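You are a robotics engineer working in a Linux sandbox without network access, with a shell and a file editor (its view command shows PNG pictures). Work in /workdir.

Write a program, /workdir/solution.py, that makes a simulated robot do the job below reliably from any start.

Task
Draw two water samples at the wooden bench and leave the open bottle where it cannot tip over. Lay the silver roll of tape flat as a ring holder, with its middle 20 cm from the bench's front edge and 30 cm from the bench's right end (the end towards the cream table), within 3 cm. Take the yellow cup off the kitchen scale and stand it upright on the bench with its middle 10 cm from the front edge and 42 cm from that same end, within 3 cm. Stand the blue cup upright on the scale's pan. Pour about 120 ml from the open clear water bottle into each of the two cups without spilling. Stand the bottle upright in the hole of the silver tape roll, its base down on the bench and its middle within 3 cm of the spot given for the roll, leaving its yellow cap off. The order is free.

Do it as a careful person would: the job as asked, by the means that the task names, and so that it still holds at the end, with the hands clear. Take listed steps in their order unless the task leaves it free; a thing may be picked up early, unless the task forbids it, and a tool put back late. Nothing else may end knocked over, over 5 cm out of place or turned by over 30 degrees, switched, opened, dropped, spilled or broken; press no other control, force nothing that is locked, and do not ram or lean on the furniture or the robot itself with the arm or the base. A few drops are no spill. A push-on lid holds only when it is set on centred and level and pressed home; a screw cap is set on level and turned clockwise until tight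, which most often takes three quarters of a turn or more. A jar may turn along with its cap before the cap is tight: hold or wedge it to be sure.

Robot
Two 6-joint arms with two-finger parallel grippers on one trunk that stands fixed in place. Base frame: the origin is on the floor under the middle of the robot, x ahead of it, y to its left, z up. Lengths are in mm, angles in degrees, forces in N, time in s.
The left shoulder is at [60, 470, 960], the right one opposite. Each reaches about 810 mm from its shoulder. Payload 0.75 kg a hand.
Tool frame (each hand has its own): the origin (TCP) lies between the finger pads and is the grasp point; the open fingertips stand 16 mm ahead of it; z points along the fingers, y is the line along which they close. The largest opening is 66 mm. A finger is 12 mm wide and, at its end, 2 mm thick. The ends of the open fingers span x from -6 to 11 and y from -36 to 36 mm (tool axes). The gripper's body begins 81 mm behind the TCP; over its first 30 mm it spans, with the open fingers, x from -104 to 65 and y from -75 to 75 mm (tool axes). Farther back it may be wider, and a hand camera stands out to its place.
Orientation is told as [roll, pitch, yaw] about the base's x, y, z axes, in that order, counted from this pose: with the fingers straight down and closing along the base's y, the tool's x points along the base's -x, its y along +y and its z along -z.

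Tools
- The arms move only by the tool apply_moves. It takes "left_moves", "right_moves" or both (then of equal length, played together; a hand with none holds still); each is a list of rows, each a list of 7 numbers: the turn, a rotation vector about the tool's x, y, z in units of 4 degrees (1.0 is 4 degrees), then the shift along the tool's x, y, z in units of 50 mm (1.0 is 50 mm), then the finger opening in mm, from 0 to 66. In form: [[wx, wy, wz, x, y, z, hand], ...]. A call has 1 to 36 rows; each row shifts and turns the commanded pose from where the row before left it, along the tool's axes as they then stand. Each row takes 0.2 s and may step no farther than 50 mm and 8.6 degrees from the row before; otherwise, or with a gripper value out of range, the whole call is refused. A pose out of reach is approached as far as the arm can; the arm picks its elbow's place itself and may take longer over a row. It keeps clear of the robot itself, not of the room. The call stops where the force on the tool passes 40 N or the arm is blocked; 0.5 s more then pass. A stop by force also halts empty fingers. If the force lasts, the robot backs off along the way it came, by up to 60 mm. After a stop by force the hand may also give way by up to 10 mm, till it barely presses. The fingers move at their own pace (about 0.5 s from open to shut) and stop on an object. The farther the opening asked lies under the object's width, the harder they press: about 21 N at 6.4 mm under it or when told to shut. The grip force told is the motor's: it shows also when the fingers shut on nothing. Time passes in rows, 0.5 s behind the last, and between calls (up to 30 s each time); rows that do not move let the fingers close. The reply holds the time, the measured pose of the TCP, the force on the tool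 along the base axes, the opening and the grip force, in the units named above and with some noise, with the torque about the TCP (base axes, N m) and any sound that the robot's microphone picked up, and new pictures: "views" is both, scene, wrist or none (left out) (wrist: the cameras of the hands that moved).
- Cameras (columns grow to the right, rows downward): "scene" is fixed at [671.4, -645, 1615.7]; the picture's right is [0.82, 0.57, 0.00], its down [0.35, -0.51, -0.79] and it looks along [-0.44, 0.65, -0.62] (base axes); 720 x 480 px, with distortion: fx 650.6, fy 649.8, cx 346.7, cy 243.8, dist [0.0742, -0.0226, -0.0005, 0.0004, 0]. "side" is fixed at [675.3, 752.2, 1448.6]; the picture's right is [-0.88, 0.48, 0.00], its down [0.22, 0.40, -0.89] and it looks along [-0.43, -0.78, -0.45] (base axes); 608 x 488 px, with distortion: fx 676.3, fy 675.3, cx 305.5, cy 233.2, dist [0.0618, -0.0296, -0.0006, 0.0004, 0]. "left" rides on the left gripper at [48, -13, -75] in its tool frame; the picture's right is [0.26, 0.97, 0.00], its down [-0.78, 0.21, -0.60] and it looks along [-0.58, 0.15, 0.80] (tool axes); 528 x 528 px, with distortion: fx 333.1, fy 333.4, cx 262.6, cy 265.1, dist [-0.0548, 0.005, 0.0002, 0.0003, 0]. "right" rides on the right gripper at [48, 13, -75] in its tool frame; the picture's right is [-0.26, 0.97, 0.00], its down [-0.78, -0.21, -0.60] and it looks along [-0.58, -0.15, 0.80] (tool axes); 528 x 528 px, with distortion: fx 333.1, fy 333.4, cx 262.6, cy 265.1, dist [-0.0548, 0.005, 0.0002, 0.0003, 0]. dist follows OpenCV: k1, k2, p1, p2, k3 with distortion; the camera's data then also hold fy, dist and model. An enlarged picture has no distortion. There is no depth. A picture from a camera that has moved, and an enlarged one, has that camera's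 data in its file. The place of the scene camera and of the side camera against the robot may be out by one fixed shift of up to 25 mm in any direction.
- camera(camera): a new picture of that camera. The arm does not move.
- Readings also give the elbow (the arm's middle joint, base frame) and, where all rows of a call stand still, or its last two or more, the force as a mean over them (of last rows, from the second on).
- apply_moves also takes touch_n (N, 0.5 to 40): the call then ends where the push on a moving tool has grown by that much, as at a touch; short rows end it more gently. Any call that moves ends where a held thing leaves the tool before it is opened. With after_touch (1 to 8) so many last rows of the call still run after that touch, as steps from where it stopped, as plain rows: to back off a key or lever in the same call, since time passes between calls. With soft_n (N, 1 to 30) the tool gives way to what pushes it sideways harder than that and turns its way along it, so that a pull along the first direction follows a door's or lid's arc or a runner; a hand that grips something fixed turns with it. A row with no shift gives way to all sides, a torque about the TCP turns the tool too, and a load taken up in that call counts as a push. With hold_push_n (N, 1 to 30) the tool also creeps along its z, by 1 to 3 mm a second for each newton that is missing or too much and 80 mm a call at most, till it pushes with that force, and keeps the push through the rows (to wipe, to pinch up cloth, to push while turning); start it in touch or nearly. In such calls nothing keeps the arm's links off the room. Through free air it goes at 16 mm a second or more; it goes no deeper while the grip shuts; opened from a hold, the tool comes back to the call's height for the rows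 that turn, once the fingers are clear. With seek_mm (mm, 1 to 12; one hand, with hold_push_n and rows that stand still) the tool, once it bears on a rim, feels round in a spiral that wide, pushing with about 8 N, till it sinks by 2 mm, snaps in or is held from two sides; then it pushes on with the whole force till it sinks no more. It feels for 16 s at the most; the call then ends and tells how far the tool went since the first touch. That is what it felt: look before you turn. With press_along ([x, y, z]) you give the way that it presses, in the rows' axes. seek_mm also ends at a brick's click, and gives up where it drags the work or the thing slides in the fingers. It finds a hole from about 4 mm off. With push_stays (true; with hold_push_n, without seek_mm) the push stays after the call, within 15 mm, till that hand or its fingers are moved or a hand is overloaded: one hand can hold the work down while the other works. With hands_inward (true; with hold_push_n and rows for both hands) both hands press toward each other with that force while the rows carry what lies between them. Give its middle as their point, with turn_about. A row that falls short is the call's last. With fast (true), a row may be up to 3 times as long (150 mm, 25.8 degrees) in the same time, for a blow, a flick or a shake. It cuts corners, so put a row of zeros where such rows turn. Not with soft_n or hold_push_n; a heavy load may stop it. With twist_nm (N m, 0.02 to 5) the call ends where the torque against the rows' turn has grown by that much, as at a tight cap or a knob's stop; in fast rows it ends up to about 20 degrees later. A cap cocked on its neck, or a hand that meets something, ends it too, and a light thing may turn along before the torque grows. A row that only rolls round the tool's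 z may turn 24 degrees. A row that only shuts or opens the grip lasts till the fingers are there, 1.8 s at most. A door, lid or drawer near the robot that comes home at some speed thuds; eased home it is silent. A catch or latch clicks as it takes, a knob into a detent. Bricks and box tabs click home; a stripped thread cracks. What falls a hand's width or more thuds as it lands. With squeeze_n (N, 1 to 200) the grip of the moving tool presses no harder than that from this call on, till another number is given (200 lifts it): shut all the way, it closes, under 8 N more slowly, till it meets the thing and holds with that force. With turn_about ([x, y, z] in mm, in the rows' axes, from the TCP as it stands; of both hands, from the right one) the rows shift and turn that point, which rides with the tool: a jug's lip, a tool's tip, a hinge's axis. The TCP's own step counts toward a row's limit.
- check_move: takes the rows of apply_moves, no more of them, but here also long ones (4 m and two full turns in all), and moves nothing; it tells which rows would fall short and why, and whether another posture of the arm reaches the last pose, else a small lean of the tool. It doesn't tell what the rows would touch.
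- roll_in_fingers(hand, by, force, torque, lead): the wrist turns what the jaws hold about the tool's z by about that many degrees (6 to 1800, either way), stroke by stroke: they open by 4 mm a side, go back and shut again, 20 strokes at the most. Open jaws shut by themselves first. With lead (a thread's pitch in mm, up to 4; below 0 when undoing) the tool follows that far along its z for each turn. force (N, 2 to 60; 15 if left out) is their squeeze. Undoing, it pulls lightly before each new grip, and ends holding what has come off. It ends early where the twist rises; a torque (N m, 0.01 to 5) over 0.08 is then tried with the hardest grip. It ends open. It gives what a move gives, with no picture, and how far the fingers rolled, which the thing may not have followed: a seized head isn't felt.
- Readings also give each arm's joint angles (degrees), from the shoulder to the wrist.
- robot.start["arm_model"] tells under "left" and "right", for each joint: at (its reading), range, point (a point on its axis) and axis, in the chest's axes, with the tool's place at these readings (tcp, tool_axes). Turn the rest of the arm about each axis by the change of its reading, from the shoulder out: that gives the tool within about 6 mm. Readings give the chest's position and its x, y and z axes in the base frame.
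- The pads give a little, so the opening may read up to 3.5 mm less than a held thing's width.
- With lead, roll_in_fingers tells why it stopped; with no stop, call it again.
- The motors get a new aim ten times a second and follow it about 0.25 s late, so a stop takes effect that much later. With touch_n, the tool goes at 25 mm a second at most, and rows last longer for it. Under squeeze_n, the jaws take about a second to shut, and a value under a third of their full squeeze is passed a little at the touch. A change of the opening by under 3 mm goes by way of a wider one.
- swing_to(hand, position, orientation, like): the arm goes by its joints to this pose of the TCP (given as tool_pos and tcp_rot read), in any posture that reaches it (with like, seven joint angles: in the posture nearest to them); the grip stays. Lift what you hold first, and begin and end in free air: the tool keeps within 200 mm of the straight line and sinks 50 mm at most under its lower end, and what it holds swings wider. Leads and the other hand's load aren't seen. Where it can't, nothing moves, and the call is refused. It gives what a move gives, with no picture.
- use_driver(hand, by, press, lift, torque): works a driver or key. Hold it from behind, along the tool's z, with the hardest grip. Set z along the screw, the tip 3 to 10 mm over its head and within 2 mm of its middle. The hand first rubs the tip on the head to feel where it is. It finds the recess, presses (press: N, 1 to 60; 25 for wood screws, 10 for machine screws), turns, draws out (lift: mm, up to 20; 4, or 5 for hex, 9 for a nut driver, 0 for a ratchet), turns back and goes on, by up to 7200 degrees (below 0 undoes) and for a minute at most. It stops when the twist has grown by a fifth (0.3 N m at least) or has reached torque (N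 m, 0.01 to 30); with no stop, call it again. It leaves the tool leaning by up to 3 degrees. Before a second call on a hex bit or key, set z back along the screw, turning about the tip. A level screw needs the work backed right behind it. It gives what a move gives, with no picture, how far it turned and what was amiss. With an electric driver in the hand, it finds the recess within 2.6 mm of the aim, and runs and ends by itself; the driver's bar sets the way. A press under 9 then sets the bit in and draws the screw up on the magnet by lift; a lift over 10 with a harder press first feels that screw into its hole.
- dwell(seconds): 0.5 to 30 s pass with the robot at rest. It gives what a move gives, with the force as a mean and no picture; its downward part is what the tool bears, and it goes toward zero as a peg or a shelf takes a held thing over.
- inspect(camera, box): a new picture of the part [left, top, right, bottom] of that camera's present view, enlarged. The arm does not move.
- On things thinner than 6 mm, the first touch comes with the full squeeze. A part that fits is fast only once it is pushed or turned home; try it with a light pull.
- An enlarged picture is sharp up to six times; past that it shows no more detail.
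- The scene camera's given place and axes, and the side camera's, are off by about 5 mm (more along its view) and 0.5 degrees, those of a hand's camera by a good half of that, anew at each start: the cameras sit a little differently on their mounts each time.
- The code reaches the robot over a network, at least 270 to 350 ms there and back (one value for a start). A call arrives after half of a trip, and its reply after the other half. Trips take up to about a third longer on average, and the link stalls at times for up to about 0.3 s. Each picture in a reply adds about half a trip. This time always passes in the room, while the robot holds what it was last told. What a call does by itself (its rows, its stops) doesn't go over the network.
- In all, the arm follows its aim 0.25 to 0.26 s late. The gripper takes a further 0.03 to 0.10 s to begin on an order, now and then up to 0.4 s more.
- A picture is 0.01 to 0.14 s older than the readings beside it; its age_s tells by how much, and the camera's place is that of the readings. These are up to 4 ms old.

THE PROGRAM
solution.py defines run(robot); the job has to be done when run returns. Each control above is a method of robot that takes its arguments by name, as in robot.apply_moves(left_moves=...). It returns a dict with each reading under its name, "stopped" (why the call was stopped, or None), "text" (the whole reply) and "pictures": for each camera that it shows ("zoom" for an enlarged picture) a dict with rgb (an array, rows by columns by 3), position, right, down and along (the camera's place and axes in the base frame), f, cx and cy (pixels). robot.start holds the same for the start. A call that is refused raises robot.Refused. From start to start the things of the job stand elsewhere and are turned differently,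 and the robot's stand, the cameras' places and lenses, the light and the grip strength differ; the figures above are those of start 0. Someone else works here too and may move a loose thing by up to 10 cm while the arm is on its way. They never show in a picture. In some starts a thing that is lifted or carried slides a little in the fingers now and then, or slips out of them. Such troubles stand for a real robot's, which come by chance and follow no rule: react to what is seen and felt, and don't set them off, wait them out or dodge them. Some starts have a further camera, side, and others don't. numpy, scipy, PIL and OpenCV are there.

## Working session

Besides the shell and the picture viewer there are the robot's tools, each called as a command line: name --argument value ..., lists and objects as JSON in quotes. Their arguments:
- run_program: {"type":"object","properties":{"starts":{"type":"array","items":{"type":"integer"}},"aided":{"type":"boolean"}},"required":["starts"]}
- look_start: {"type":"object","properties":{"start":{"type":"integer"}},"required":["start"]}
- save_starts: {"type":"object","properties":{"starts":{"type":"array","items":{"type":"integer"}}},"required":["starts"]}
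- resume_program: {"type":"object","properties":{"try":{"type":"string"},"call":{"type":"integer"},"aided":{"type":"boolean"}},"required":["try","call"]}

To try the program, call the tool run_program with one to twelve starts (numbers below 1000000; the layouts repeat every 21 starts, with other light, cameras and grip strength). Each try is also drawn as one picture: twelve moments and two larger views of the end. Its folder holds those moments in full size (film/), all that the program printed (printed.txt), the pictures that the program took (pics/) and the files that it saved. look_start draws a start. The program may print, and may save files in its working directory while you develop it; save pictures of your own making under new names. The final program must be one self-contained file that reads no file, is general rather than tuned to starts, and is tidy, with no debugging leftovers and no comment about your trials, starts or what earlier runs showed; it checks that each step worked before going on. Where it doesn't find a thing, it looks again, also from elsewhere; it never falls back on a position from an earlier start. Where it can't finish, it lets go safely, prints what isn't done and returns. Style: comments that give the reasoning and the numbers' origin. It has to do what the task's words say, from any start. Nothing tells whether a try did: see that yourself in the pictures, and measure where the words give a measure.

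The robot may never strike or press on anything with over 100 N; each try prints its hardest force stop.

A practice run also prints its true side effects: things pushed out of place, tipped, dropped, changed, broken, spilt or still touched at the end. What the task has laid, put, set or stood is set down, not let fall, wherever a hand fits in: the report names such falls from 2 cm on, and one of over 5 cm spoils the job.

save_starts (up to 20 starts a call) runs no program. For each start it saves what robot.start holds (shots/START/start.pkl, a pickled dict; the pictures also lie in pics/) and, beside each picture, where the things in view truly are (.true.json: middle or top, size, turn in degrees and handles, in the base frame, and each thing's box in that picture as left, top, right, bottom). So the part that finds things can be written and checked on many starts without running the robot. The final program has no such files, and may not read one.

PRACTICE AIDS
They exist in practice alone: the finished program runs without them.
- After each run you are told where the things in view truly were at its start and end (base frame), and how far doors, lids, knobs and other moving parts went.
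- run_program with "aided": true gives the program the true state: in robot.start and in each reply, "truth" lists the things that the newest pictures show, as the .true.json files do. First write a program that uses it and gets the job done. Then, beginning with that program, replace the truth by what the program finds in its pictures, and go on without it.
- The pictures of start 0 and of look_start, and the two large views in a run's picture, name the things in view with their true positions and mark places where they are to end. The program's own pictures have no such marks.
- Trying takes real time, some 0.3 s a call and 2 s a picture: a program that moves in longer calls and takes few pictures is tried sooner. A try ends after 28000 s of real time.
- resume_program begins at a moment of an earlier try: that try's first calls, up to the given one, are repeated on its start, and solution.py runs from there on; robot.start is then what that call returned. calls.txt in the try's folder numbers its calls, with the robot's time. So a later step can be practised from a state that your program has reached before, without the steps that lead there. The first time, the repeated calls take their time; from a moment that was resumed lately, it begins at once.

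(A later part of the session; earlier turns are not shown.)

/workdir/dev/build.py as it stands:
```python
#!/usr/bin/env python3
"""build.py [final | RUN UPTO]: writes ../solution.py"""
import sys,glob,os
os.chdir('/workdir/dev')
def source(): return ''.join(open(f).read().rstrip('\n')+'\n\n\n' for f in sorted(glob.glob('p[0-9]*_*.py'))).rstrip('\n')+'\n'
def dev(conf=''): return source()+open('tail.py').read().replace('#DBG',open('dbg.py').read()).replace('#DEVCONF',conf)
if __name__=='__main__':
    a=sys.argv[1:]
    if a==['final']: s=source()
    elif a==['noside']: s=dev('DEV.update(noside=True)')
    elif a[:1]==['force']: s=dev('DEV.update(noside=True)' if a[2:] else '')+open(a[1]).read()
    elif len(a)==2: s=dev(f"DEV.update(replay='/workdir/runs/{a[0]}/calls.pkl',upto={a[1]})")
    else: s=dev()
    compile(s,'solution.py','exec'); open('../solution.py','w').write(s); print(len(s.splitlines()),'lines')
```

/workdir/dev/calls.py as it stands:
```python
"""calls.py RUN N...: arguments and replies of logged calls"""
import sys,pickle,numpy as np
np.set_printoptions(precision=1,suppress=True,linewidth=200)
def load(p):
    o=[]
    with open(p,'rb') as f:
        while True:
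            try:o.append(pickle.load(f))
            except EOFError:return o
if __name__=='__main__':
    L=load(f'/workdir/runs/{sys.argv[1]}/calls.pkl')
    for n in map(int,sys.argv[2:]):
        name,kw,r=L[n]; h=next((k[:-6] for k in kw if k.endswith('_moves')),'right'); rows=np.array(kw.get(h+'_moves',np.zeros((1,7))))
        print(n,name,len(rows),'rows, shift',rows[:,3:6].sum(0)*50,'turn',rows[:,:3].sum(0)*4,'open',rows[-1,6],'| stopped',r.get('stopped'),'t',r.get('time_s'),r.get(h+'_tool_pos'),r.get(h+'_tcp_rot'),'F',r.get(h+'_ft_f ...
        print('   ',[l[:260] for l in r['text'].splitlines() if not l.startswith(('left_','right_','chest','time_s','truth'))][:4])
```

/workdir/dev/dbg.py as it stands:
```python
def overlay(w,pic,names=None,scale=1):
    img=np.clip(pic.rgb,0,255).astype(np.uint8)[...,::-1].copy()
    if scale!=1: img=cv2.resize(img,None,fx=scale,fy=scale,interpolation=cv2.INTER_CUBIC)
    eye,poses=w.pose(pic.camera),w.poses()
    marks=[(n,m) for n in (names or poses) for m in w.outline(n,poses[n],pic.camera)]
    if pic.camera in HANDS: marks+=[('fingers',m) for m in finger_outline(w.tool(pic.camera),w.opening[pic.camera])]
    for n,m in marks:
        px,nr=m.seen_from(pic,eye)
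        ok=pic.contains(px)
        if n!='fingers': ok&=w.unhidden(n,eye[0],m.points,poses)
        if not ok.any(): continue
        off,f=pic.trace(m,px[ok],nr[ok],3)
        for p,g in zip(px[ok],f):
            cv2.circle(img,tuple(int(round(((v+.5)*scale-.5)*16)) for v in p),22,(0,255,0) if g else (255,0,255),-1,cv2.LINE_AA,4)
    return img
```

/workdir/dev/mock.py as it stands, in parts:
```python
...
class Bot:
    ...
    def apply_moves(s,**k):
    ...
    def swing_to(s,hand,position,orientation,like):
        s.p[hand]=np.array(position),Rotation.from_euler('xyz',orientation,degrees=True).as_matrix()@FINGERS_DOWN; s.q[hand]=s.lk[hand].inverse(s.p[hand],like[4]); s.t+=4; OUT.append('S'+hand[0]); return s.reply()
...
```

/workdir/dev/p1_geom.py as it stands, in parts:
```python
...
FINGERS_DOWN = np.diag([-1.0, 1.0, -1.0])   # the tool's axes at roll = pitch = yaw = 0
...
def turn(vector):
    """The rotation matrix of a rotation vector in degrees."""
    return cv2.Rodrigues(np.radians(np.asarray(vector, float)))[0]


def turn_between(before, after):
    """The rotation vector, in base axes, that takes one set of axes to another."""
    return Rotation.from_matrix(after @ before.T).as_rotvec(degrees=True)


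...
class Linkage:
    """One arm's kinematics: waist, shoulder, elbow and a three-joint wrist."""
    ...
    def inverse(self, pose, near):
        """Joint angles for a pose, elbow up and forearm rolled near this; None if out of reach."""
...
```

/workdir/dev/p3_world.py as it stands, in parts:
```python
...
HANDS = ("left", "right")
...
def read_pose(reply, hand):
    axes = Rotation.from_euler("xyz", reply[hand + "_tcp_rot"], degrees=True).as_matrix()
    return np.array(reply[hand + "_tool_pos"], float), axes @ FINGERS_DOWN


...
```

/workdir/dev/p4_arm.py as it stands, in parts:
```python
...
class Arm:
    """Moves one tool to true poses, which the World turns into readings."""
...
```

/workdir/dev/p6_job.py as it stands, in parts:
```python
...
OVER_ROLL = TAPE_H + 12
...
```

```bash
cd /workdir/dev; export OMP_NUM_THREADS=1; cat > ../solution.py <<'E'
def run(robot):
    def show(tag, r):
        print(tag, r.get("stopped"), r.get("right_tool_pos"), r.get("right_tcp_rot"), r.get("right_ft_force"), r.get("right_joint angles"))
        print("    ", [l[:330] for l in r["text"].splitlines() if not l.startswith(("left_", "right_", "chest", "time_s", "right joints allow"))][:5], [k for k in r if not k.startswith(("left_", "right_", "chest"))] if tag == "check0" else "")
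    z = [0, 0, 0, 0, 0, 0]
    show("check0", robot.check_move(right_moves=[z + [0]]))
    show("check open", robot.check_move(right_moves=[z + [66]]))
    show("check far", robot.check_move(right_moves=[[0, 0, 0, 0, 0, 10, 0]]))
    show("still", robot.apply_moves(right_moves=[z + [0]] * 5))
    show("open", robot.apply_moves(right_moves=[z + [66]] * 5))
    show("check far", robot.check_move(right_moves=[[0, 0, 0, 0, 0, 10, 66]]))
    r = robot.apply_moves(right_moves=[z + [66]] * 5)
    show("still", r)
    r2 = robot.swing_to(hand="right", position=r["right_tool_pos"], orientation=r["right_tcp_rot"], like=r["right_joint angles"])
    show("swing", r2)
    print(r["time_s"], r2["time_s"])
    show("still", robot.apply_moves(right_moves=[z + [66]] * 5))
    show("check far", robot.check_move(right_moves=[[0, 0, 0, 0, 0, 10, 66]]))
E
sed -n 112,120p ../runs/026_start444/calls.txt | cut -c1-140
python3 - <<'E'
import build,calls
exec(build.source())
np.set_printoptions(precision=1,suppress=True,linewidth=200)
L=calls.load('/workdir/runs/026_start444/calls.pkl'); st=L[0][2]; cmd=read_pose(st,'right'); lk=Linkage(st,'right')
for n,(name,kw,r) in enumerate(L[1:],1):
    if name=='swing_to' and kw['hand']=='right': cmd=np.array(kw['position']),Rotation.from_euler('xyz',kw['orientation'],degrees=True).as_matrix()@FINGERS_DOWN
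    elif 'right_moves' in kw:
        for row in np.array(kw['right_moves']): cmd=cmd[0]+cmd[1]@row[3:6]*50,cmd[1]@turn(row[:3]*4)
    else: continue
    if 100<=n<=127 or n in(135,146,148):
        rd=read_pose(r,'right'); q=np.array(r['right_joint angles'])[lk.JOINTS]
        print(n,'cmd-read',cmd[0]-rd[0],'turn',turn_between(rd[1],cmd[1])@rd[1],'dq',lk.inverse(cmd,q[3])-q,'F',r['right_ft_force'])
E
```

```text
112 275.9 s apply_moves
113 276.3 s inspect
114 276.8 s inspect
115 277.4 s camera
116 282.4 s apply_moves
117 284.3 s apply_moves
118 286.6 s apply_moves
119 289.6 s apply_moves
120 290.0 s inspect
100 cmd-read [2.4 1.4 9. ] turn [ 0.2 -1.   0.3] dq [ 0.  -0.4 -0.8  0.3  0.  -0.1] F [-11.4, -10.1, 1.8]
101 cmd-read [0.7 2.8 9.4] turn [-0.2 -1.  -0. ] dq [ 0.1 -0.4 -0.7 -0.1  0.1 -0.1] F [-7.8, -9.1, 3.0]
102 cmd-read [0.4 1.9 9.6] turn [-0.2 -1.2  0.2] dq [ 0.  -0.4 -0.6 -0.3 -0.2  0.3] F [-5.4, -7.1, 1.3]
103 cmd-read [1.6 2.2 9.4] turn [-0.1 -1.2 -0.1] dq [-0.  -0.2 -0.9 -0.2 -0.2 -0. ] F [-11.0, -11.4, 1.7]
104 cmd-read [0.9 2.1 9.1] turn [-0.3 -1.1  0.1] dq [ 0.1 -0.3 -0.7 -0.3 -0.1  0.2] F [-6.3, -8.4, 3.8]
110 cmd-read [-1.4 -0.5 34.2] turn [-0.3 -3.4  0.3] dq [ 0.1 -2.6 -0.9 -0.2 -0.  -0.2] F [-1.6, -2.1, -10.5]
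111 cmd-read [-1.1  0.8 -2.6] turn [-0.2  0.5 -0.4] dq [ 0.2  0.   0.1  0.   0.4 -0.3] F [0.5, -0.7, 6.5]
112 cmd-read [ -2.6   2.2 -13.3] turn [-0.6  1.8 -0.9] dq [ 0.2  0.7  0.4 -0.5  0.8 -0.2] F [0.8, -1.5, 10.6]
116 cmd-read [ -2.6   2.2 -13.5] turn [-0.6  1.8 -0.9] dq [ 0.2  0.7  0.5 -0.5  0.7 -0.2] F [-1.7, -1.6, -1.8]
117 cmd-read [ -2.6   2.1 -13.6] turn [-0.6  1.8 -1. ] dq [ 0.2  0.7  0.5 -0.5  0.7 -0.2] F [-1.7, -1.6, -0.6]
118 cmd-read [-1.4 -1.2 26.3] turn [-0.7  0.9 -0.2] dq [-0.4 -4.  -0.7  0.4  5.6 -1.7] F [11.4, 10.3, -5.6]
119 cmd-read [-0.5 -1.  23. ] turn [-0.9  1.6 -0.7] dq [-0.6 -4.2 -1.4  0.9  6.9 -2.9] F [9.1, 9.3, -6.8]
123 cmd-read [ 2.5 -0.8 12. ] turn [-0.6  2.5 -0.8] dq [-0.8 -2.7 -1.3  0.5  6.5 -2.2] F [2.3, 4.8, 5.1]
127 cmd-read [ 3.3  0.3 11.6] turn [-0.4  2.2 -0.8] dq [-0.7 -2.4 -1.3  0.5  5.8 -2. ] F [-9.0, -9.6, 2.3]
135 cmd-read [ 1.3 -0.6 27.9] turn [-0.4  0.6 -0.6] dq [-0.4 -3.7 -1.1  0.8  5.2 -2.3] F [0.3, 1.9, -5.0]
146 cmd-read [2.6 0.8 9.4] turn [-0.4  2.1 -1.2] dq [-0.4 -1.6 -1.2  0.7  4.9 -2.3] F [-11.5, -9.5, 1.4]
148 cmd-read [-0.2 -1.5 26.5] turn [-0.5  0.9 -0.8] dq [-0.4 -3.5 -0.8  0.6  5.1 -2.2] F [11.1, 10.9, -7.6]
```

resume_program --try "026_start444" --call 115

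```text
start 444: the program ran to its end; ended at 283 s after 10 calls; force stops 0; side effects: none; picture: runs/027_start444/film.png
truly, at the start (base frame, mm): duct tape middle [323.0, -190.0, 924.0], turned -28.0 degrees; side bench top top [573.0, 250.0, 900.0], turned -90.0 degrees; plastic cup middle [448.0, 70.0, 968.0], turned -90.0 degrees; plastic cup middle [290.0, 40.0, 950.0], turned -90.0 degrees; kitchen scale pan top [468.0, 70.0, 918.0], turned -90.0 degrees; full water bottle middle [493.0, -69.0, 1006.0], turned -71.0 degrees; force gauge power button middle [313.0, 391.0, 942.0], slid to -0.0 (shut 0.0, open 2.0); force gauge anvil middle [406.0, 373.0, 961.0], slid to -0.0 (shut 0.0, open 12.0); force gauge zero button middle [317.0, 341.0, 942.0], slid to -0.0 (shut 0.0, open 2.0); force gauge middle [370.0, 370.0, 924.0], turned -86.0 degrees; microfibre cloth middle [391.0, 699.0, 903.0]; bolt middle [540.0, 310.0, 909.0], turned -80.0 degrees; rechargeable cell middle [371.0, 195.0, 905.0], turned -86.0 degrees; rechargeable cell middle [416.0, 195.0, 905.0], turned -97.0 degrees; lid middle [300.0, 150.0, 906.0], turned -90.0 degrees; sponge middle [620.0, 409.0, 916.0]
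truly, at the end (base frame, mm): duct tape middle [449.0, -199.0, 924.0], turned -40.0 degrees; side bench top top [573.0, 250.0, 900.0], turned -90.0 degrees; plastic cup middle [448.0, 70.0, 968.0], turned -90.0 degrees; plastic cup middle [290.0, 40.0, 950.0], turned -90.0 degrees; kitchen scale pan top [468.0, 70.0, 918.0], turned -90.0 degrees; full water bottle middle [522.0, -55.0, 1006.0], turned -72.0 degrees; kitchen scale middle [450.0, 70.0, 909.0], turned -90.0 degrees; kitchen scale tare button middle [364.0, 15.0, 919.0], slid to -0.0 (shut 0.0, open 2.0); lid middle [300.0, 150.0, 906.0], turned -90.0 degrees; rechargeable cell middle [371.0, 195.0, 905.0], turned -86.0 degrees; rechargeable cell middle [416.0, 195.0, 905.0], turned -97.0 degrees; cell charger front contact spring middle [642.0, 112.0, 932.0], slid to -0.0 (shut 0.0, open 5.0); cell charger middle [682.0, 90.0, 920.0], turned -90.0 degrees; cell charger back contact spring middle [684.0, 112.0, 932.0], slid to -0.0 (shut 0.0, open 5.0); right side bench drawer middle [446.0, -79.0, 778.0], slid to 0.0 (shut 0.0, open 415.0); force gauge zero button middle [317.0, 341.0, 942.0], slid to -0.0 (shut 0.0, open 2.0)
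truly, parts that move: force gauge power button slides from 0 (shut) to 2 (open) mm: -0 at the start, -0 to -0 on the way, -0 at the end; force gauge anvil slides from 0 (shut) to 12 (open) mm: -0 at the start, -0 to -0 on the way, -0 at the end; force gauge zero button slides from 0 (shut) to 2 (open) mm: -0 at the start, -0 to -0 on the way, -0 at the end; kitchen scale tare button slides from 0 (shut) to 2 (open) mm: -0 at the start, -0 to -0 on the way, -0 at the end; spray bottle trigger turns from 0 (shut) to 20 (open) degrees: -0 at the start, -0 to -0 on the way, -0 at the end; right side bench drawer slides from 0 (shut) to 415 (open) mm: 0 at the start, 0 to 0 on the way, 0 at the end; cell charger front contact spring slides from 0 (shut) to 5 (open) mm: -0 at the start, -0 to -0 on the way, -0 at the end; cell charger back contact spring slides from 0 (shut) to 5 (open) mm: -0 at the start, -0 to -0 on the way, -0 at the end
check0 None None None None None
     ['every row is in reach'] ['stopped', 'text', 'every row is in reach', 'pictures']
check open None None None None None
     ['every row is in reach'] 
check far None None None None None
     ['right hand would fall short: row 1 (row 1: the arm is stretched; short by 316.0 mm and 0.0 degrees; no clear posture reaches the last pose from here)'] 
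still None [511.2, -53.1, 1031.0] [32.4, -87.9, 2.9] [1.1, 2.9, 12.0] [46.3, 23.3, 0.0, 102.3, 19.2, -35.3, -14.4]
     [] 
open None [511.1, -53.0, 1031.2] [32.3, -88.0, 3.0] [-0.9, -2.6, -0.5] [46.3, 23.3, 0.0, 102.3, 19.2, -35.3, -14.4]
     ["right hand out of reach, approached as far as the arm can: row 1 (row 1: the arm can't take that pose from this posture; short by 0.0 mm and 3.0 degrees)"] 
check far None None None None None
     ['right hand would fall short: row 1 (row 1: the arm is stretched; short by 316.0 mm and 0.0 degrees; no clear posture reaches the last pose from here)'] 
still None [511.2, -52.9, 1031.3] [32.5, -88.0, 2.8] [-1.7, -2.0, -1.9] [46.3, 23.3, 0.0, 102.3, 19.2, -35.3, -14.4]
     [] 
swing None [511.3, -52.5, 1028.0] [27.8, -87.7, 7.6] [1.9, -0.3, 4.0] [46.3, 23.6, 0.0, 102.3, 19.1, -35.3, -14.4]
     [] 
279.9 281.0
still None [511.3, -52.8, 1027.1] [26.1, -87.6, 9.2] [0.6, 0.4, 4.4] [46.3, 23.6, 0.0, 102.3, 19.1, -35.3, -14.4]
     [] 
check far None None None None None
     ['right hand would fall short: row 1 (row 1: the arm is stretched; short by 318.0 mm and 0.0 degrees; no clear posture reaches the last pose from here)']
```

```bash
cd /workdir/dev; export OMP_NUM_THREADS=1
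python3 build.py >/dev/null; cat > desync.py <<'E'
"""desync.py PATTERN...: integrated command against readings; openings from a hold"""
import build,calls,sys,glob
exec(build.source())
np.set_printoptions(precision=1,suppress=True,linewidth=200)
for d in sorted(sum((glob.glob('/workdir/runs/'+p+'*') for p in sys.argv[1:]),[])):
    L=calls.load(d+'/calls.pkl'); st=L[0][2]; cmd={h:read_pose(st,h) for h in HANDS}; lk={h:Linkage(st,h) for h in HANDS}; op={h:66 for h in HANDS}; out=[]; worst=np.zeros(6); last={}
    for n,(name,kw,r) in enumerate(L[1:],1):
        if isinstance(r,str): continue
        if name=='swing_to': h=kw['hand']; cmd[h]=np.array(kw['position']),Rotation.from_euler('xyz',kw['orientation'],degrees=True).as_matrix()@FINGERS_DOWN; continue
        if name!='apply_moves': continue
        h=next(k[:-6] for k in kw if k.endswith('_moves')); rows=np.array(kw[h+'_moves'])
        for row in rows: cmd[h]=cmd[h][0]+cmd[h][1]@row[3:6]*50,cmd[h][1]@turn(row[:3]*4)
        rd=read_pose(r,h); q=np.array(r[h+'_joint angles'])[lk[h].JOINTS]
        if r['stopped']: cmd[h]=rd
        if op[h]==0 and rows[-1,6]>0: out.append(f"{h[0]}{last[h][0]:+.0f}/F{last[h][1]:+.0f}>{r[h+'_ft_force'][2]:+.0f}/up{rd[0][2]-last[h][2]:.0f}")
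        op[h]=rows[-1,6]; last[h]=(cmd[h][0]-rd[0])[2],r[h+'_ft_force'][2],rd[0][2]
        if abs(q[4])>20 and not abs(rows[-2:,:6]).max()>0.02: worst=np.maximum(worst,abs(lk[h].inverse(cmd[h],q[3])-q))
    print(d[-12:],worst,' '.join(out))
E
python3 desync.py 024 025 026
```

```text
024_start400 [0.7 4.  1.5 1.6 1.1 1.2] r-16/F+20>+6/up-14 l+28/F+2>+4/up4 l-4/F+13>+3/up0 r-2/F+8>+6/up-6
024_start401 [0.6 3.3 1.4 1.5 1.2 1.1] r-7/F+11>+5/up-4 l+4/F+8>+2/up0 l+25/F+1>+5/up0 r-4/F+12>+6/up-4
024_start402 [0.5 3.1 1.3 1.2 1.1 1. ] r-4/F+11>+4/up-0 l+5/F-3>+3/up-0 l+19/F+6>+4/up-2 r-3/F+11>+6/up-6
024_start403 [0.5 4.1 1.3 1.2 1.  1.1] r+2/F-4>+3/up-0 l+33/F+2>-2/up4 l+22/F+4>+2/up-1 r-5/F+11>+8/up-8
024_start404 [0.5 3.8 1.4 1.1 1.2 1.1] r-0/F+7>+5/up-2 l+24/F+5>-3/up0 l+21/F+2>-6/up1 r-2/F+10>+6/up-6
024_start405 [0.6 3.8 1.4 1.3 1.2 1.3] r-2/F+8>+5/up-2 l-1/F+9>+7/up-3 l+20/F+8>-2/up0 r-2/F+8>+5/up-3
024_start406 [0.6 3.7 1.3 1.2 0.9 1.1] r-6/F+13>+6/up-4 l+32/F+2>-2/up2 l+22/F+4>+3/up0 r-3/F+9>+6/up-5
024_start407 [0.6 3.5 1.3 1.1 1.  1. ] r-5/F+8>+5/up-4 l+23/F+4>+1/up0 l+14/F+7>+5/up-2 r-1/F+10>-2/up-0
024_start408 [0.7 3.4 1.3 1.2 0.9 1. ] r-5/F+12>+6/up-1 l+4/F+6>+3/up-0 l-6/F+10>+3/up-6 r-1/F+8>+4/up-1
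024_start409 [0.6 4.3 1.4 1.8 1.4 1.3] r-3/F+7>-1/up0 l+25/F+3>-5/up0 l+17/F+6>+1/up0 r-2/F+10>+2/up0
024_start410 [0.8 3.9 1.4 1.2 1.5 1.3] r-3/F+3>-3/up0 l-6/F+12>+6/up-3 l+21/F+5>+4/up0 r-1/F+8>-0/up-0
024_start411 [0.7 3.8 1.2 1.4 1.1 0.8] r-1/F+7>+3/up-2 l+20/F+2>+3/up-3 l-5/F+16>-4/up0 r-3/F+9>+7/up-5
025_start412 [0.8 4.  1.1 1.2 0.9 0.8] r+2/F-0>+3/up-1 l+29/F+6>+3/up0 l-3/F+15>-4/up0 r-5/F+11>-2/up0
025_start413 [0.6 4.  1.6 1.1 1.  1.1] r-7/F+17>+6/up-7 l-4/F+9>-5/up0 l-4/F+14>-3/up0 r-4/F+10>+5/up-4
025_start414 [0.6 3.6 1.3 1.3 0.9 0.9] r-4/F+16>+4/up-0 l+26/F-3>+3/up2 l+18/F+4>+3/up0 r+1/F+8>+2/up-0
025_start415 [0.6 3.8 1.2 1.1 1.1 1.2] r+21/F-2>+1/up0 l+25/F+3>-0/up0 l-3/F+14>+2/up0 r-2/F+10>+1/up0
025_start416 [0.6 3.9 1.5 1.4 1.4 1.2] r-2/F+6>+4/up-1 l+29/F+5>+5/up-1 l-3/F+15>+4/up-2 r-4/F+11>+2/up0
025_start417 [0.8 3.5 1.2 1.1 1.3 0.9] r-3/F+10>+5/up-2 l+1/F+11>-2/up0 l+17/F+3>+5/up-0 r-3/F+10>+7/up-5
025_start418 [0.6 3.9 1.4 1.2 1.4 0.8] r-4/F+14>+7/up-3 l+26/F+5>+1/up0 l+18/F+5>+2/up0 r-2/F+9>+6/up-5
025_start419 [0.7 3.9 1.9 1.4 1.8 1.3] r-5/F+8>+5/up-2 l+28/F+4>+6/up3 l+19/F+4>+6/up-2 r-2/F+10>+2/up0
025_start420 [0.8 4.  1.5 1.4 1.2 0.7] r-4/F+16>-1/up0 l-1/F+15>+6/up-3 l+17/F+7>+4/up0 r-3/F+10>+2/up0
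025_start421 [0.8 3.8 1.5 1.2 1.  1.2] r-1/F+9>+5/up-4 l+1/F+2>-3/up0 l+19/F+6>+5/up-0 r-1/F+9>+4/up-4
025_start422 [0.5 3.8 1.2 1.2 1.1 0.9] r-8/F+9>+6/up-2 l-0/F+11>+2/up-3 l+24/F+3>+4/up0 r-0/F+9>+7/up-2
025_start423 [0.5 4.  1.4 1.2 1.1 0.9] r-5/F+11>+2/up-0 l+4/F+3>+4/up-0 l-5/F+14>+2/up-3 r-2/F+9>+8/up-3
026_start443 [0.5 3.2 1.3 1.3 1.1 1. ] r+4/F+6>+6/up-0 r+1/F+13>+5/up-3 r-1/F+10>+7/up-5 r+0/F+14>+5/up-2 l-7/F+16>+3/up-7 r-2/F+10>+4/up-2
026_start444 [ 4.4 13.7  5.5  8.7 21.3  7.4] r+5/F+5>+0/up-0 r+0/F+13>+5/up-2 r-13/F+11>-2/up0
026_start447 [0.7 3.7 1.5 1.4 1.3 1.1] r+7/F+5>+3/up0 r+4/F+11>+6/up-1 l+32/F+5>+5/up4 l+22/F+5>+4/up-4 r-2/F+9>+4/up-4
026_start449 [0.5 3.9 1.5 1.5 1.3 1. ] r+9/F+5>-2/up-0 r+1/F+15>+3/up-4 l-2/F+11>+4/up-2 l+16/F+5>+4/up0 r-1/F+9>-1/up0
```

```bash
cd /workdir/dev; ls; wc -l p*.py; cat p4_arm.py
```

```text
a.txt
b.txt
batch.py
bench_survey.py
bs2.py
build.py
cal1.pkl
cal1.py
cal2.py
cal3.pkl
cal3.py
cal4.py
calls.py
cam0.py
crops.pkl
dbg.py
desync.py
e1.py
e10.py
e11.py
e2.py
e3.py
e4.py
e5.py
e6.py
e7.py
e8.py
e9.py
ed.py
fing.py
force_a.py
gb
grab
grab.py
grab2
grab2.py
grab_b.py
lib0.py
lreplay.py
m.png
mk.sh
mock.py
mont.py
o_00.png
o_01.png
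o_02.png
o_03.png
o_04.png
o_05.png
o_06.png
o_07.png
o_08.png
o_09.png
o_10.png
o_11.png
o_12.png
o_13.png
o_14.png
o_15.png
o_16.png
o_17.png
o_18.png
o_19.png
o_20.png
o_21.png
o_22.png
o_23.png
o_24.png
o_pre2_00.png
o_pre2_01.png
o_pre2_02.png
o_pre2_03.png
o_pre2_04.png
o_pre2_05.png
o_pre2_06.png
o_pre2_07.png
o_pre2_08.png
o_pre2_09.png
o_pre2_10.png
o_pre2_11.png
o_pre2_12.png
o_pre2_13.png
o_pre2_14.png
o_pre2_15.png
o_pre2_16.png
o_pre2_17.png
o_pre2_18.png
o_pre2_19.png
o_pre2_20.png
o_pre2_21.png
o_pre2_22.png
o_pre2_23.png
o_pre2_24.png
o_pre5_00.png
o_pre5_01.png
o_pre5_02.png
o_pre5_03.png
o_pre5_04.png
o_pre5_05.png
o_pre5_06.png
o_pre5_07.png
o_pre5_08.png
o_pre5_09.png
o_pre5_10.png
o_pre5_11.png
o_pre5_12.png
o_pre5_13.png
o_pre5_14.png
o_pre5_15.png
o_pre5_16.png
o_pre5_17.png
o_pre5_18.png
o_pre5_19.png
o_pre5_20.png
o_pre5_21.png
o_pre5_22.png
o_pre5_23.png
o_pre5_24.png
o_r2_18.png
o_r2_19.png
o_r2_20.png
o_r4_18.png
o_r4_19.png
o_r4_20.png
o_r5_18.png
o_r5_19.png
o_r5_20.png
o_scene.png
o_side.png
o_x0.png
o_x1.png
o_x2.png
o_x3.png
o_x4.png
o_x5.png
o_x6.png
o_x7.png
o_x8.png
odd.sh
old020
old024
old025
p1_geom.py
p2_vision.py
p3_world.py
p4_arm.py
p5_eyes.py
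p6_job.py
p7_job.py
probe_cal.py
probe_cross.py
probe_survey.py
replay.py
rp
scene_a.png
scene_b.png
short.sh
snap.py
solution_016.py
stat.py
t1.py
t2.py
t3.py
t_fing.py
t_fit.py
t_hold.py
t_init.py
t_lag.py
t_lag2.py
t_lag3.py
t_lag4.py
t_lag5.py
t_lag6.py
t_ocr.py
t_ocr2.py
t_ocr3.py
t_ocr4.py
t_prof.py
t_seat.py
t_sw.py
t_x.py
tab.py
tail.py
v1.py
w19_2.pkl
w19_5.pkl
   222 p1_geom.py
   311 p2_vision.py
   459 p3_world.py
   280 p4_arm.py
    85 p5_eyes.py
   344 p6_job.py
   334 p7_job.py
    67 probe_cal.py
    38 probe_cross.py
    14 probe_survey.py
  2154 total
# ---------------------------------------------------------------------------------------------
# Moving an arm
# ---------------------------------------------------------------------------------------------
ROW_S, ROW_MM, ROW_DEG, MOST_ROWS = 0.2, 50.0, 4.0, 36      # the units and limits of apply_moves
REST_ROWS = 3           # the soft joints creep on for about a second after a move
ROOMY = 25.0            # more clearance than this makes a way no better
CEILING = BENCH_Z + BOTTLE_H + 30   # above this a hand passes over everything within its reach
NO_WAY = -1000.0
SWING_SPEED = 20.0      # degrees a second; faster, the joints' friction nears the force stop
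BENT = 12.0             # degrees from straight at which the wrist still follows rows safely
ASTRAY = 90.0, 10.0     # mm and degrees from the command: twice what the loaded arm sags

# The joints are soft and have friction, so a command has to lead the angle that is wanted.
# Fitted to the differences between commands and readings, joint by joint from the waist out.
SAG = np.array([0, 0.165, 0.095, 0.3, 0.25, 0])             # degrees per N m of weight
FRICTION = np.array([0.14, 0.52, 0.28, 0.3, 0.22, 0.26])    # degrees, the way the joint turns
DRAG = np.array([0, 0.058, 0.02, 0, 0, 0])                  # more of that per N m
LOAD_COUNTS = 1.6       # a load makes the arm sag this much more than its own weight does
# Reversing a heavy joint jolts the arm, which is not worth it for less than this many degrees.
TRIFLE = np.array([0.04, 0.13, 0.1, 0.1, 0.08, 0.08])


def gap_to(points, pose, solid):
    """How far points are from a thing; below zero inside it."""
    local = (points - pose[0]) @ pose[1]
    radius, bottom, top = np.array(solid, float).T[..., None]
    out = norm(local[:, :2]) - radius
    over = np.maximum(bottom - local[:, 2], local[:, 2] - top)
    return np.where((out > 0) & (over > 0), np.hypot(out, over), np.maximum(out, over)).min(0)


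def hull(name):
    """Points on a thing's surface, in its own axes."""
    spokes = np.array([level(a) for a in range(0, 360, 20)])
    return np.vstack([radius * spokes + h * UP for radius, bottom, top in SOLIDS[name]
                      for h in np.linspace(bottom, top, 2 + int(top - bottom) // 25)])


def way_through(poses, step=25.0):
    """Poses along straight lines through the given ones, at most step mm or step / 3 deg apart."""
    way = [poses[0]]
    for a, b in zip(poses, poses[1:]):
        count = math.ceil(max(norm(b[0] - a[0]), 3 * norm(turn_between(a[1], b[1])), 1e-6) / step)
        way += [between(a, b, (i + 1) / count) for i in range(count)]
    return way


def eased(seconds, rest=REST_ROWS):
    """For each row the share of a move that is done by then, starting and stopping gently."""
    count = max(math.ceil(seconds / ROW_S), 1)
    share = np.minimum(np.arange(1, count + 1 + rest) / count, 1)
    return share ** 2 * (3 - 2 * share)


class Arm:
    """Moves one tool to true poses, which the World turns into readings."""

    def __init__(self, robot, world, hand):
        self.robot, self.world, self.hand = robot, world, hand
        self.other = HANDS[1 - HANDS.index(hand)]
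        self.linkage = world.linkage[hand]
        self.command, self.opening = world.read[hand], OPEN
        self.sense = np.zeros(6, int)   # the way in which each joint last turned: 1 or -1
        self.extra = np.zeros((3, 6))   # lead found missing lately, in rows indexed by sense

    def pose(self):
        return self.world.tool(self.hand)

    def bearing(self, place):
        """The heading of a place from the shoulder: the wrist is straightest when aimed so."""
        return heading(place - self.linkage.shoulder)

    # ----- planning --------------------------------------------------------------------------

    def joints_along(self, way, near=0.0, planning=True):
        """Joint readings along a way; None if it leaves the reach or whirls the wrist round.

        Plans keep further from the limits, to leave something for later corrections.
        """
        margin, straightest = (8, 42) if planning else (0, 12)
        path = []
        for pose in way:
            joints = self.world.joints_for(self.hand, pose, near)
            if joints is None or (abs(joints - self.linkage.limits.mean(1))
                                  > np.ptp(self.linkage.limits, axis=1) / 2 - margin).any():
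                return None
            if joints[2] < straightest or (path and abs(joints - path[-1]).max() > 60):
                return None
            path.append(joints)
            near = joints[3]
        return path

    def clearance(self, way, opening=None, touching=(), load=None, others=None):
        """The least gap, along a way, from this arm and its load to everything else.

        touching names things that the arm may touch; load is (name, pose in the tool's axes).
        """
        world, gaps = self.world, [ROOMY]
        carried = [name for name, hand in world.holder.items() if hand == self.hand]
        if load is None and carried:
            load = carried[0], world.local(carried[0])
        things = {name: pose for name, pose in world.poses().items()
                  if name in SOLIDS and name not in (*touching, *carried, load and load[0])}
        middles, radii = map(np.concatenate, zip(*(world.balls(self.hand, pose, opening)
                                                   for pose in way)))
        for beside in others or [None]:
            far_middles, far_radii = world.balls(self.other, beside)
            gaps.append((norm(middles[:, None] - far_middles) - radii[:, None] - far_radii).min()
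                        - 15)   # the arms' own planner wants more room than things need
        if load:
            surface = np.vstack([place + hull(load[0]) @ axes.T
                                 for place, axes in (compose(pose, load[1]) for pose in way)])
            middles, radii = np.vstack([middles, surface]), np.pad(radii, (0, len(surface)))
        gaps += [(gap_to(middles, pose, SOLIDS[name]) - radii).min()
                 for name, pose in things.items()]
        return min(*gaps, (middles[:, 2] - radii - world.on_support(middles)[:, 2]).min())

    def room(self, poses, near=0.0, planning=True, **options):
        """The clearance along lines through these poses; NO_WAY if the arm can't follow them."""
        way = way_through(poses)
        path = self.joints_along(way, near, planning)
        if path is None or min(joints[4] * np.sign(path[0][4]) for joints in path) < 6:
            return NO_WAY   # a wrist that passes straight, or nearly, whirls round
        return self.clearance(way, **options)

    def ease(self, pose):
        """A rating of the posture, up to 0.

        The joints' friction shows as force on the tool, the more so the straighter the elbow and
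        the wrist are; with both nearly straight it can set off the force stop by itself.
        """
        joints = self.world.joints_for(self.hand, pose, 0)
        if joints is None:
            return NO_WAY
        return min(joints[2] - 72, 0) / 3 + min(abs(joints[4]) - 20, 0) / 2

    def above(self, pose, ceiling, near=0.0):
        """A pose up and back from this one, from which the hand can swing over everything."""
        bearing, options = self.bearing(pose[0]), []
        for pitch, back in itertools.product((0, 20), range(0, 201, 25)):
            high = pose[0] - back * level(bearing), turn(pitch * level(bearing - 90)) @ pose[1]
            middles, radii = self.world.balls(self.hand, high)
            high = shifted(high, max(0, ceiling - (middles[:, 2] - radii)[:-10].min()) * UP)
            room = min(self.room([pose, high], near, planning=False), self.room([high]), 12)
            options.append((room + self.ease(high) / 5 - pitch / 20 - back / 200, high))
        return best_of(options)[1]

    # ----- moving ----------------------------------------------------------------------------

    def joints_at(self, pose, near):
        joints = self.world.joints_for(self.hand, pose, near)
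        if joints is None:
            raise Trouble(f"the {self.hand} arm can't reach where it has to go")
        return joints

    def command_for(self, joints):
        """The command that brings the joints to these readings, coming the way they last turned."""
        torque = self.linkage.torque(joints, LOAD_COUNTS * self.world.load[self.hand])
        lead = self.sense * (FRICTION + DRAG * abs(torque)) - SAG * torque
        return self.linkage.forward(joints + lead + self.extra[self.sense, range(6)])[0]

    def order(self, control, command, **arguments):
        """Call a control that is to end with this commanded pose, and check that it did.

        Rows are steps from the robot's own commanded pose, so ours must never part from it.
        """
        try:
            reply = control(**arguments)
        except self.robot.Refused as refusal:
            raise Trouble(f"the {self.hand} arm refused to move: {refusal}") from refusal
        self.world.note(reply)
        self.command, read = command, self.world.read[self.hand]
        off = norm(np.array([read[0] - command[0], turn_between(read[1], command[1])]))
        if reply["stopped"] or "out of reach" in reply["text"] or (off > ASTRAY).any():
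            # A stop makes the reading the command; a row out of reach ends the call where it is.
            self.extra[:] = 0
            joints = self.world.joints[self.hand]
            self.command = read if reply["stopped"] else self.command_for(joints)
            raise Mishap(self.hand, reply["stopped"] or f"the {self.hand} arm fell short")

    def send(self, commands):
        """Command these poses, one a row or, where a step is too long for that, more."""
        commands = way_through([self.command, *commands])[1:]
        for first in range(0, len(commands), MOST_ROWS):
            rows, (place, axes) = [], self.command
            for pose in commands[first:first + MOST_ROWS]:
                rows.append([*(turn_between(axes, pose[1]) @ axes / ROW_DEG).tolist(),
                             *((pose[0] - place) @ axes / ROW_MM).tolist(), self.opening])
                place, axes = pose
            self.order(self.robot.apply_moves, (place, axes), **{self.hand + "_moves": rows})

    def follow(self, path, times, rest=REST_ROWS):
        """Take the joints through these readings at about these times."""
        at = eased(times[-1], rest) * times[-1]
        commands, turned_at, sense = [], path[0], self.sense
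        for joints in np.transpose([np.interp(at, times, angles) for angles in zip(*path)]):
            change = np.where(abs(joints - turned_at) > TRIFLE, joints - turned_at, 0)
            turned_at = turned_at + change
            sense = np.where(change, np.sign(change), sense).astype(int)
            self.sense += np.sign(sense - self.sense)   # a reversal takes two rows
            self.extra *= np.exp(-abs(change) / 30)
            commands.append(self.command_for(joints))
        self.send(commands)
        if rest:    # what the joints that moved fell short by is added to their lead
            short = path[-1] - self.joints_at(self.pose(), path[-1][3])
            self.extra[self.sense, range(6)] += short * (turned_at != path[0])
            self.extra = self.extra.clip(-1.5, 1.5)

    def move(self, *poses, speed=80.0, rest=REST_ROWS):
        """Run along lines through these poses; for the speed, 4 mm count as one degree."""
        way = way_through([self.pose(), *poses], 8)
        path = self.joints_along(way, self.world.joints[self.hand][3], planning=False)
        if path is None:
            raise Trouble(f"the {self.hand} arm can't reach where it has to go")
        lengths = np.cumsum([0] + [max(norm(b[0] - a[0]), 4 * norm(turn_between(a[1], b[1])), 1e-6)
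                                   for a, b in zip(way, way[1:])])
        self.follow(path, lengths / speed, rest)

    def sweep(self, joints, rest=REST_ROWS):
        """Turn each joint evenly to these readings."""
        start = self.world.joints[self.hand]
        self.follow((start, joints), (0, max(abs(joints - start).max() / SWING_SPEED, 2)), rest)

    def swing(self, pose, near=0.0):
        """Go to a pose by the joints; unlike a line, this may pass the straight wrist.

        Rows can stick where the wrist is straight, so that short stretch is left to swing_to.
        For more than that, swing_to doesn't keep close enough to a known way.
        """
        start, end = self.world.joints[self.hand], self.joints_at(pose, near)
        if start[4] * end[4] < 0:
            shares = (abs(start[4]) + np.array([-BENT, BENT])) / abs(end[4] - start[4])
            before, after = start + np.outer(shares.clip(0, 1), end - start)
            self.sweep(before, rest=0)
            place, axes = command = self.command_for(after)
            angles = Rotation.from_matrix(axes @ FINGERS_DOWN).as_euler("xyz", degrees=True)
            with contextlib.suppress(Trouble):      # if it refuses, the rows have to do
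                self.order(self.robot.swing_to, command, hand=self.hand, position=place.tolist(),
                           orientation=angles.tolist(), like=np.insert(after, 2, 0).tolist())
        self.sweep(end)

    def roll(self, by, speed):
        """Turn the last joint alone; the others keep their commands and so stay as they are."""
        place, axes = self.command
        self.sense[5] = np.sign(by * self.linkage.sign[5]) or self.sense[5]
        self.send([(place, axes @ about_z(by * share))
                   for share in eased(abs(by) / speed, 2 * REST_ROWS)])

    def settle(self, pose, within=1.5, tries=4):
        """Correct until the tool is there; within may differ along the tool's three axes."""
        for _ in range(tries):
            place, axes = self.pose()
            if ((abs((pose[0] - place) @ axes) < within).all()
                    and norm(turn_between(axes, pose[1])) < 0.8):
                return
            self.move(pose, speed=40)

    def grip(self, opening):
        """Set the fingers, and give them a second to get there."""
        self.opening = float(opening)
        self.send([self.command] * 5)

    def travel(self, pose):
        """Take the empty hand to a pose: straight if there is room, else over everything."""
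        here, near = self.pose(), self.world.joints[self.hand][3]
        if (self.room([here, pose], near, planning=False) > self.clearance([here, pose]) - 3
                and abs(self.joints_along(way_through([here, pose]), near, False)[-1][3]) < 90):
            self.move(pose)
            return
        last = self.joints_at(pose, 0)[3]
        for ceiling in CEILING + np.array([0, 40, 80]):     # a swing sags between its ends
            out, back = self.above(here, ceiling, near), self.above(pose, ceiling)
            path = np.linspace(self.joints_at(out, near), self.joints_at(back, last), 16)
            if self.clearance([self.linkage.forward(joints)[0] for joints in path]) > 12:
                break
        if norm(out[0] - here[0]) > 1:
            self.move(out, rest=0)
        self.swing(back, last)
        if norm(back[0] - pose[0]) > 1:
            self.move(pose)
```

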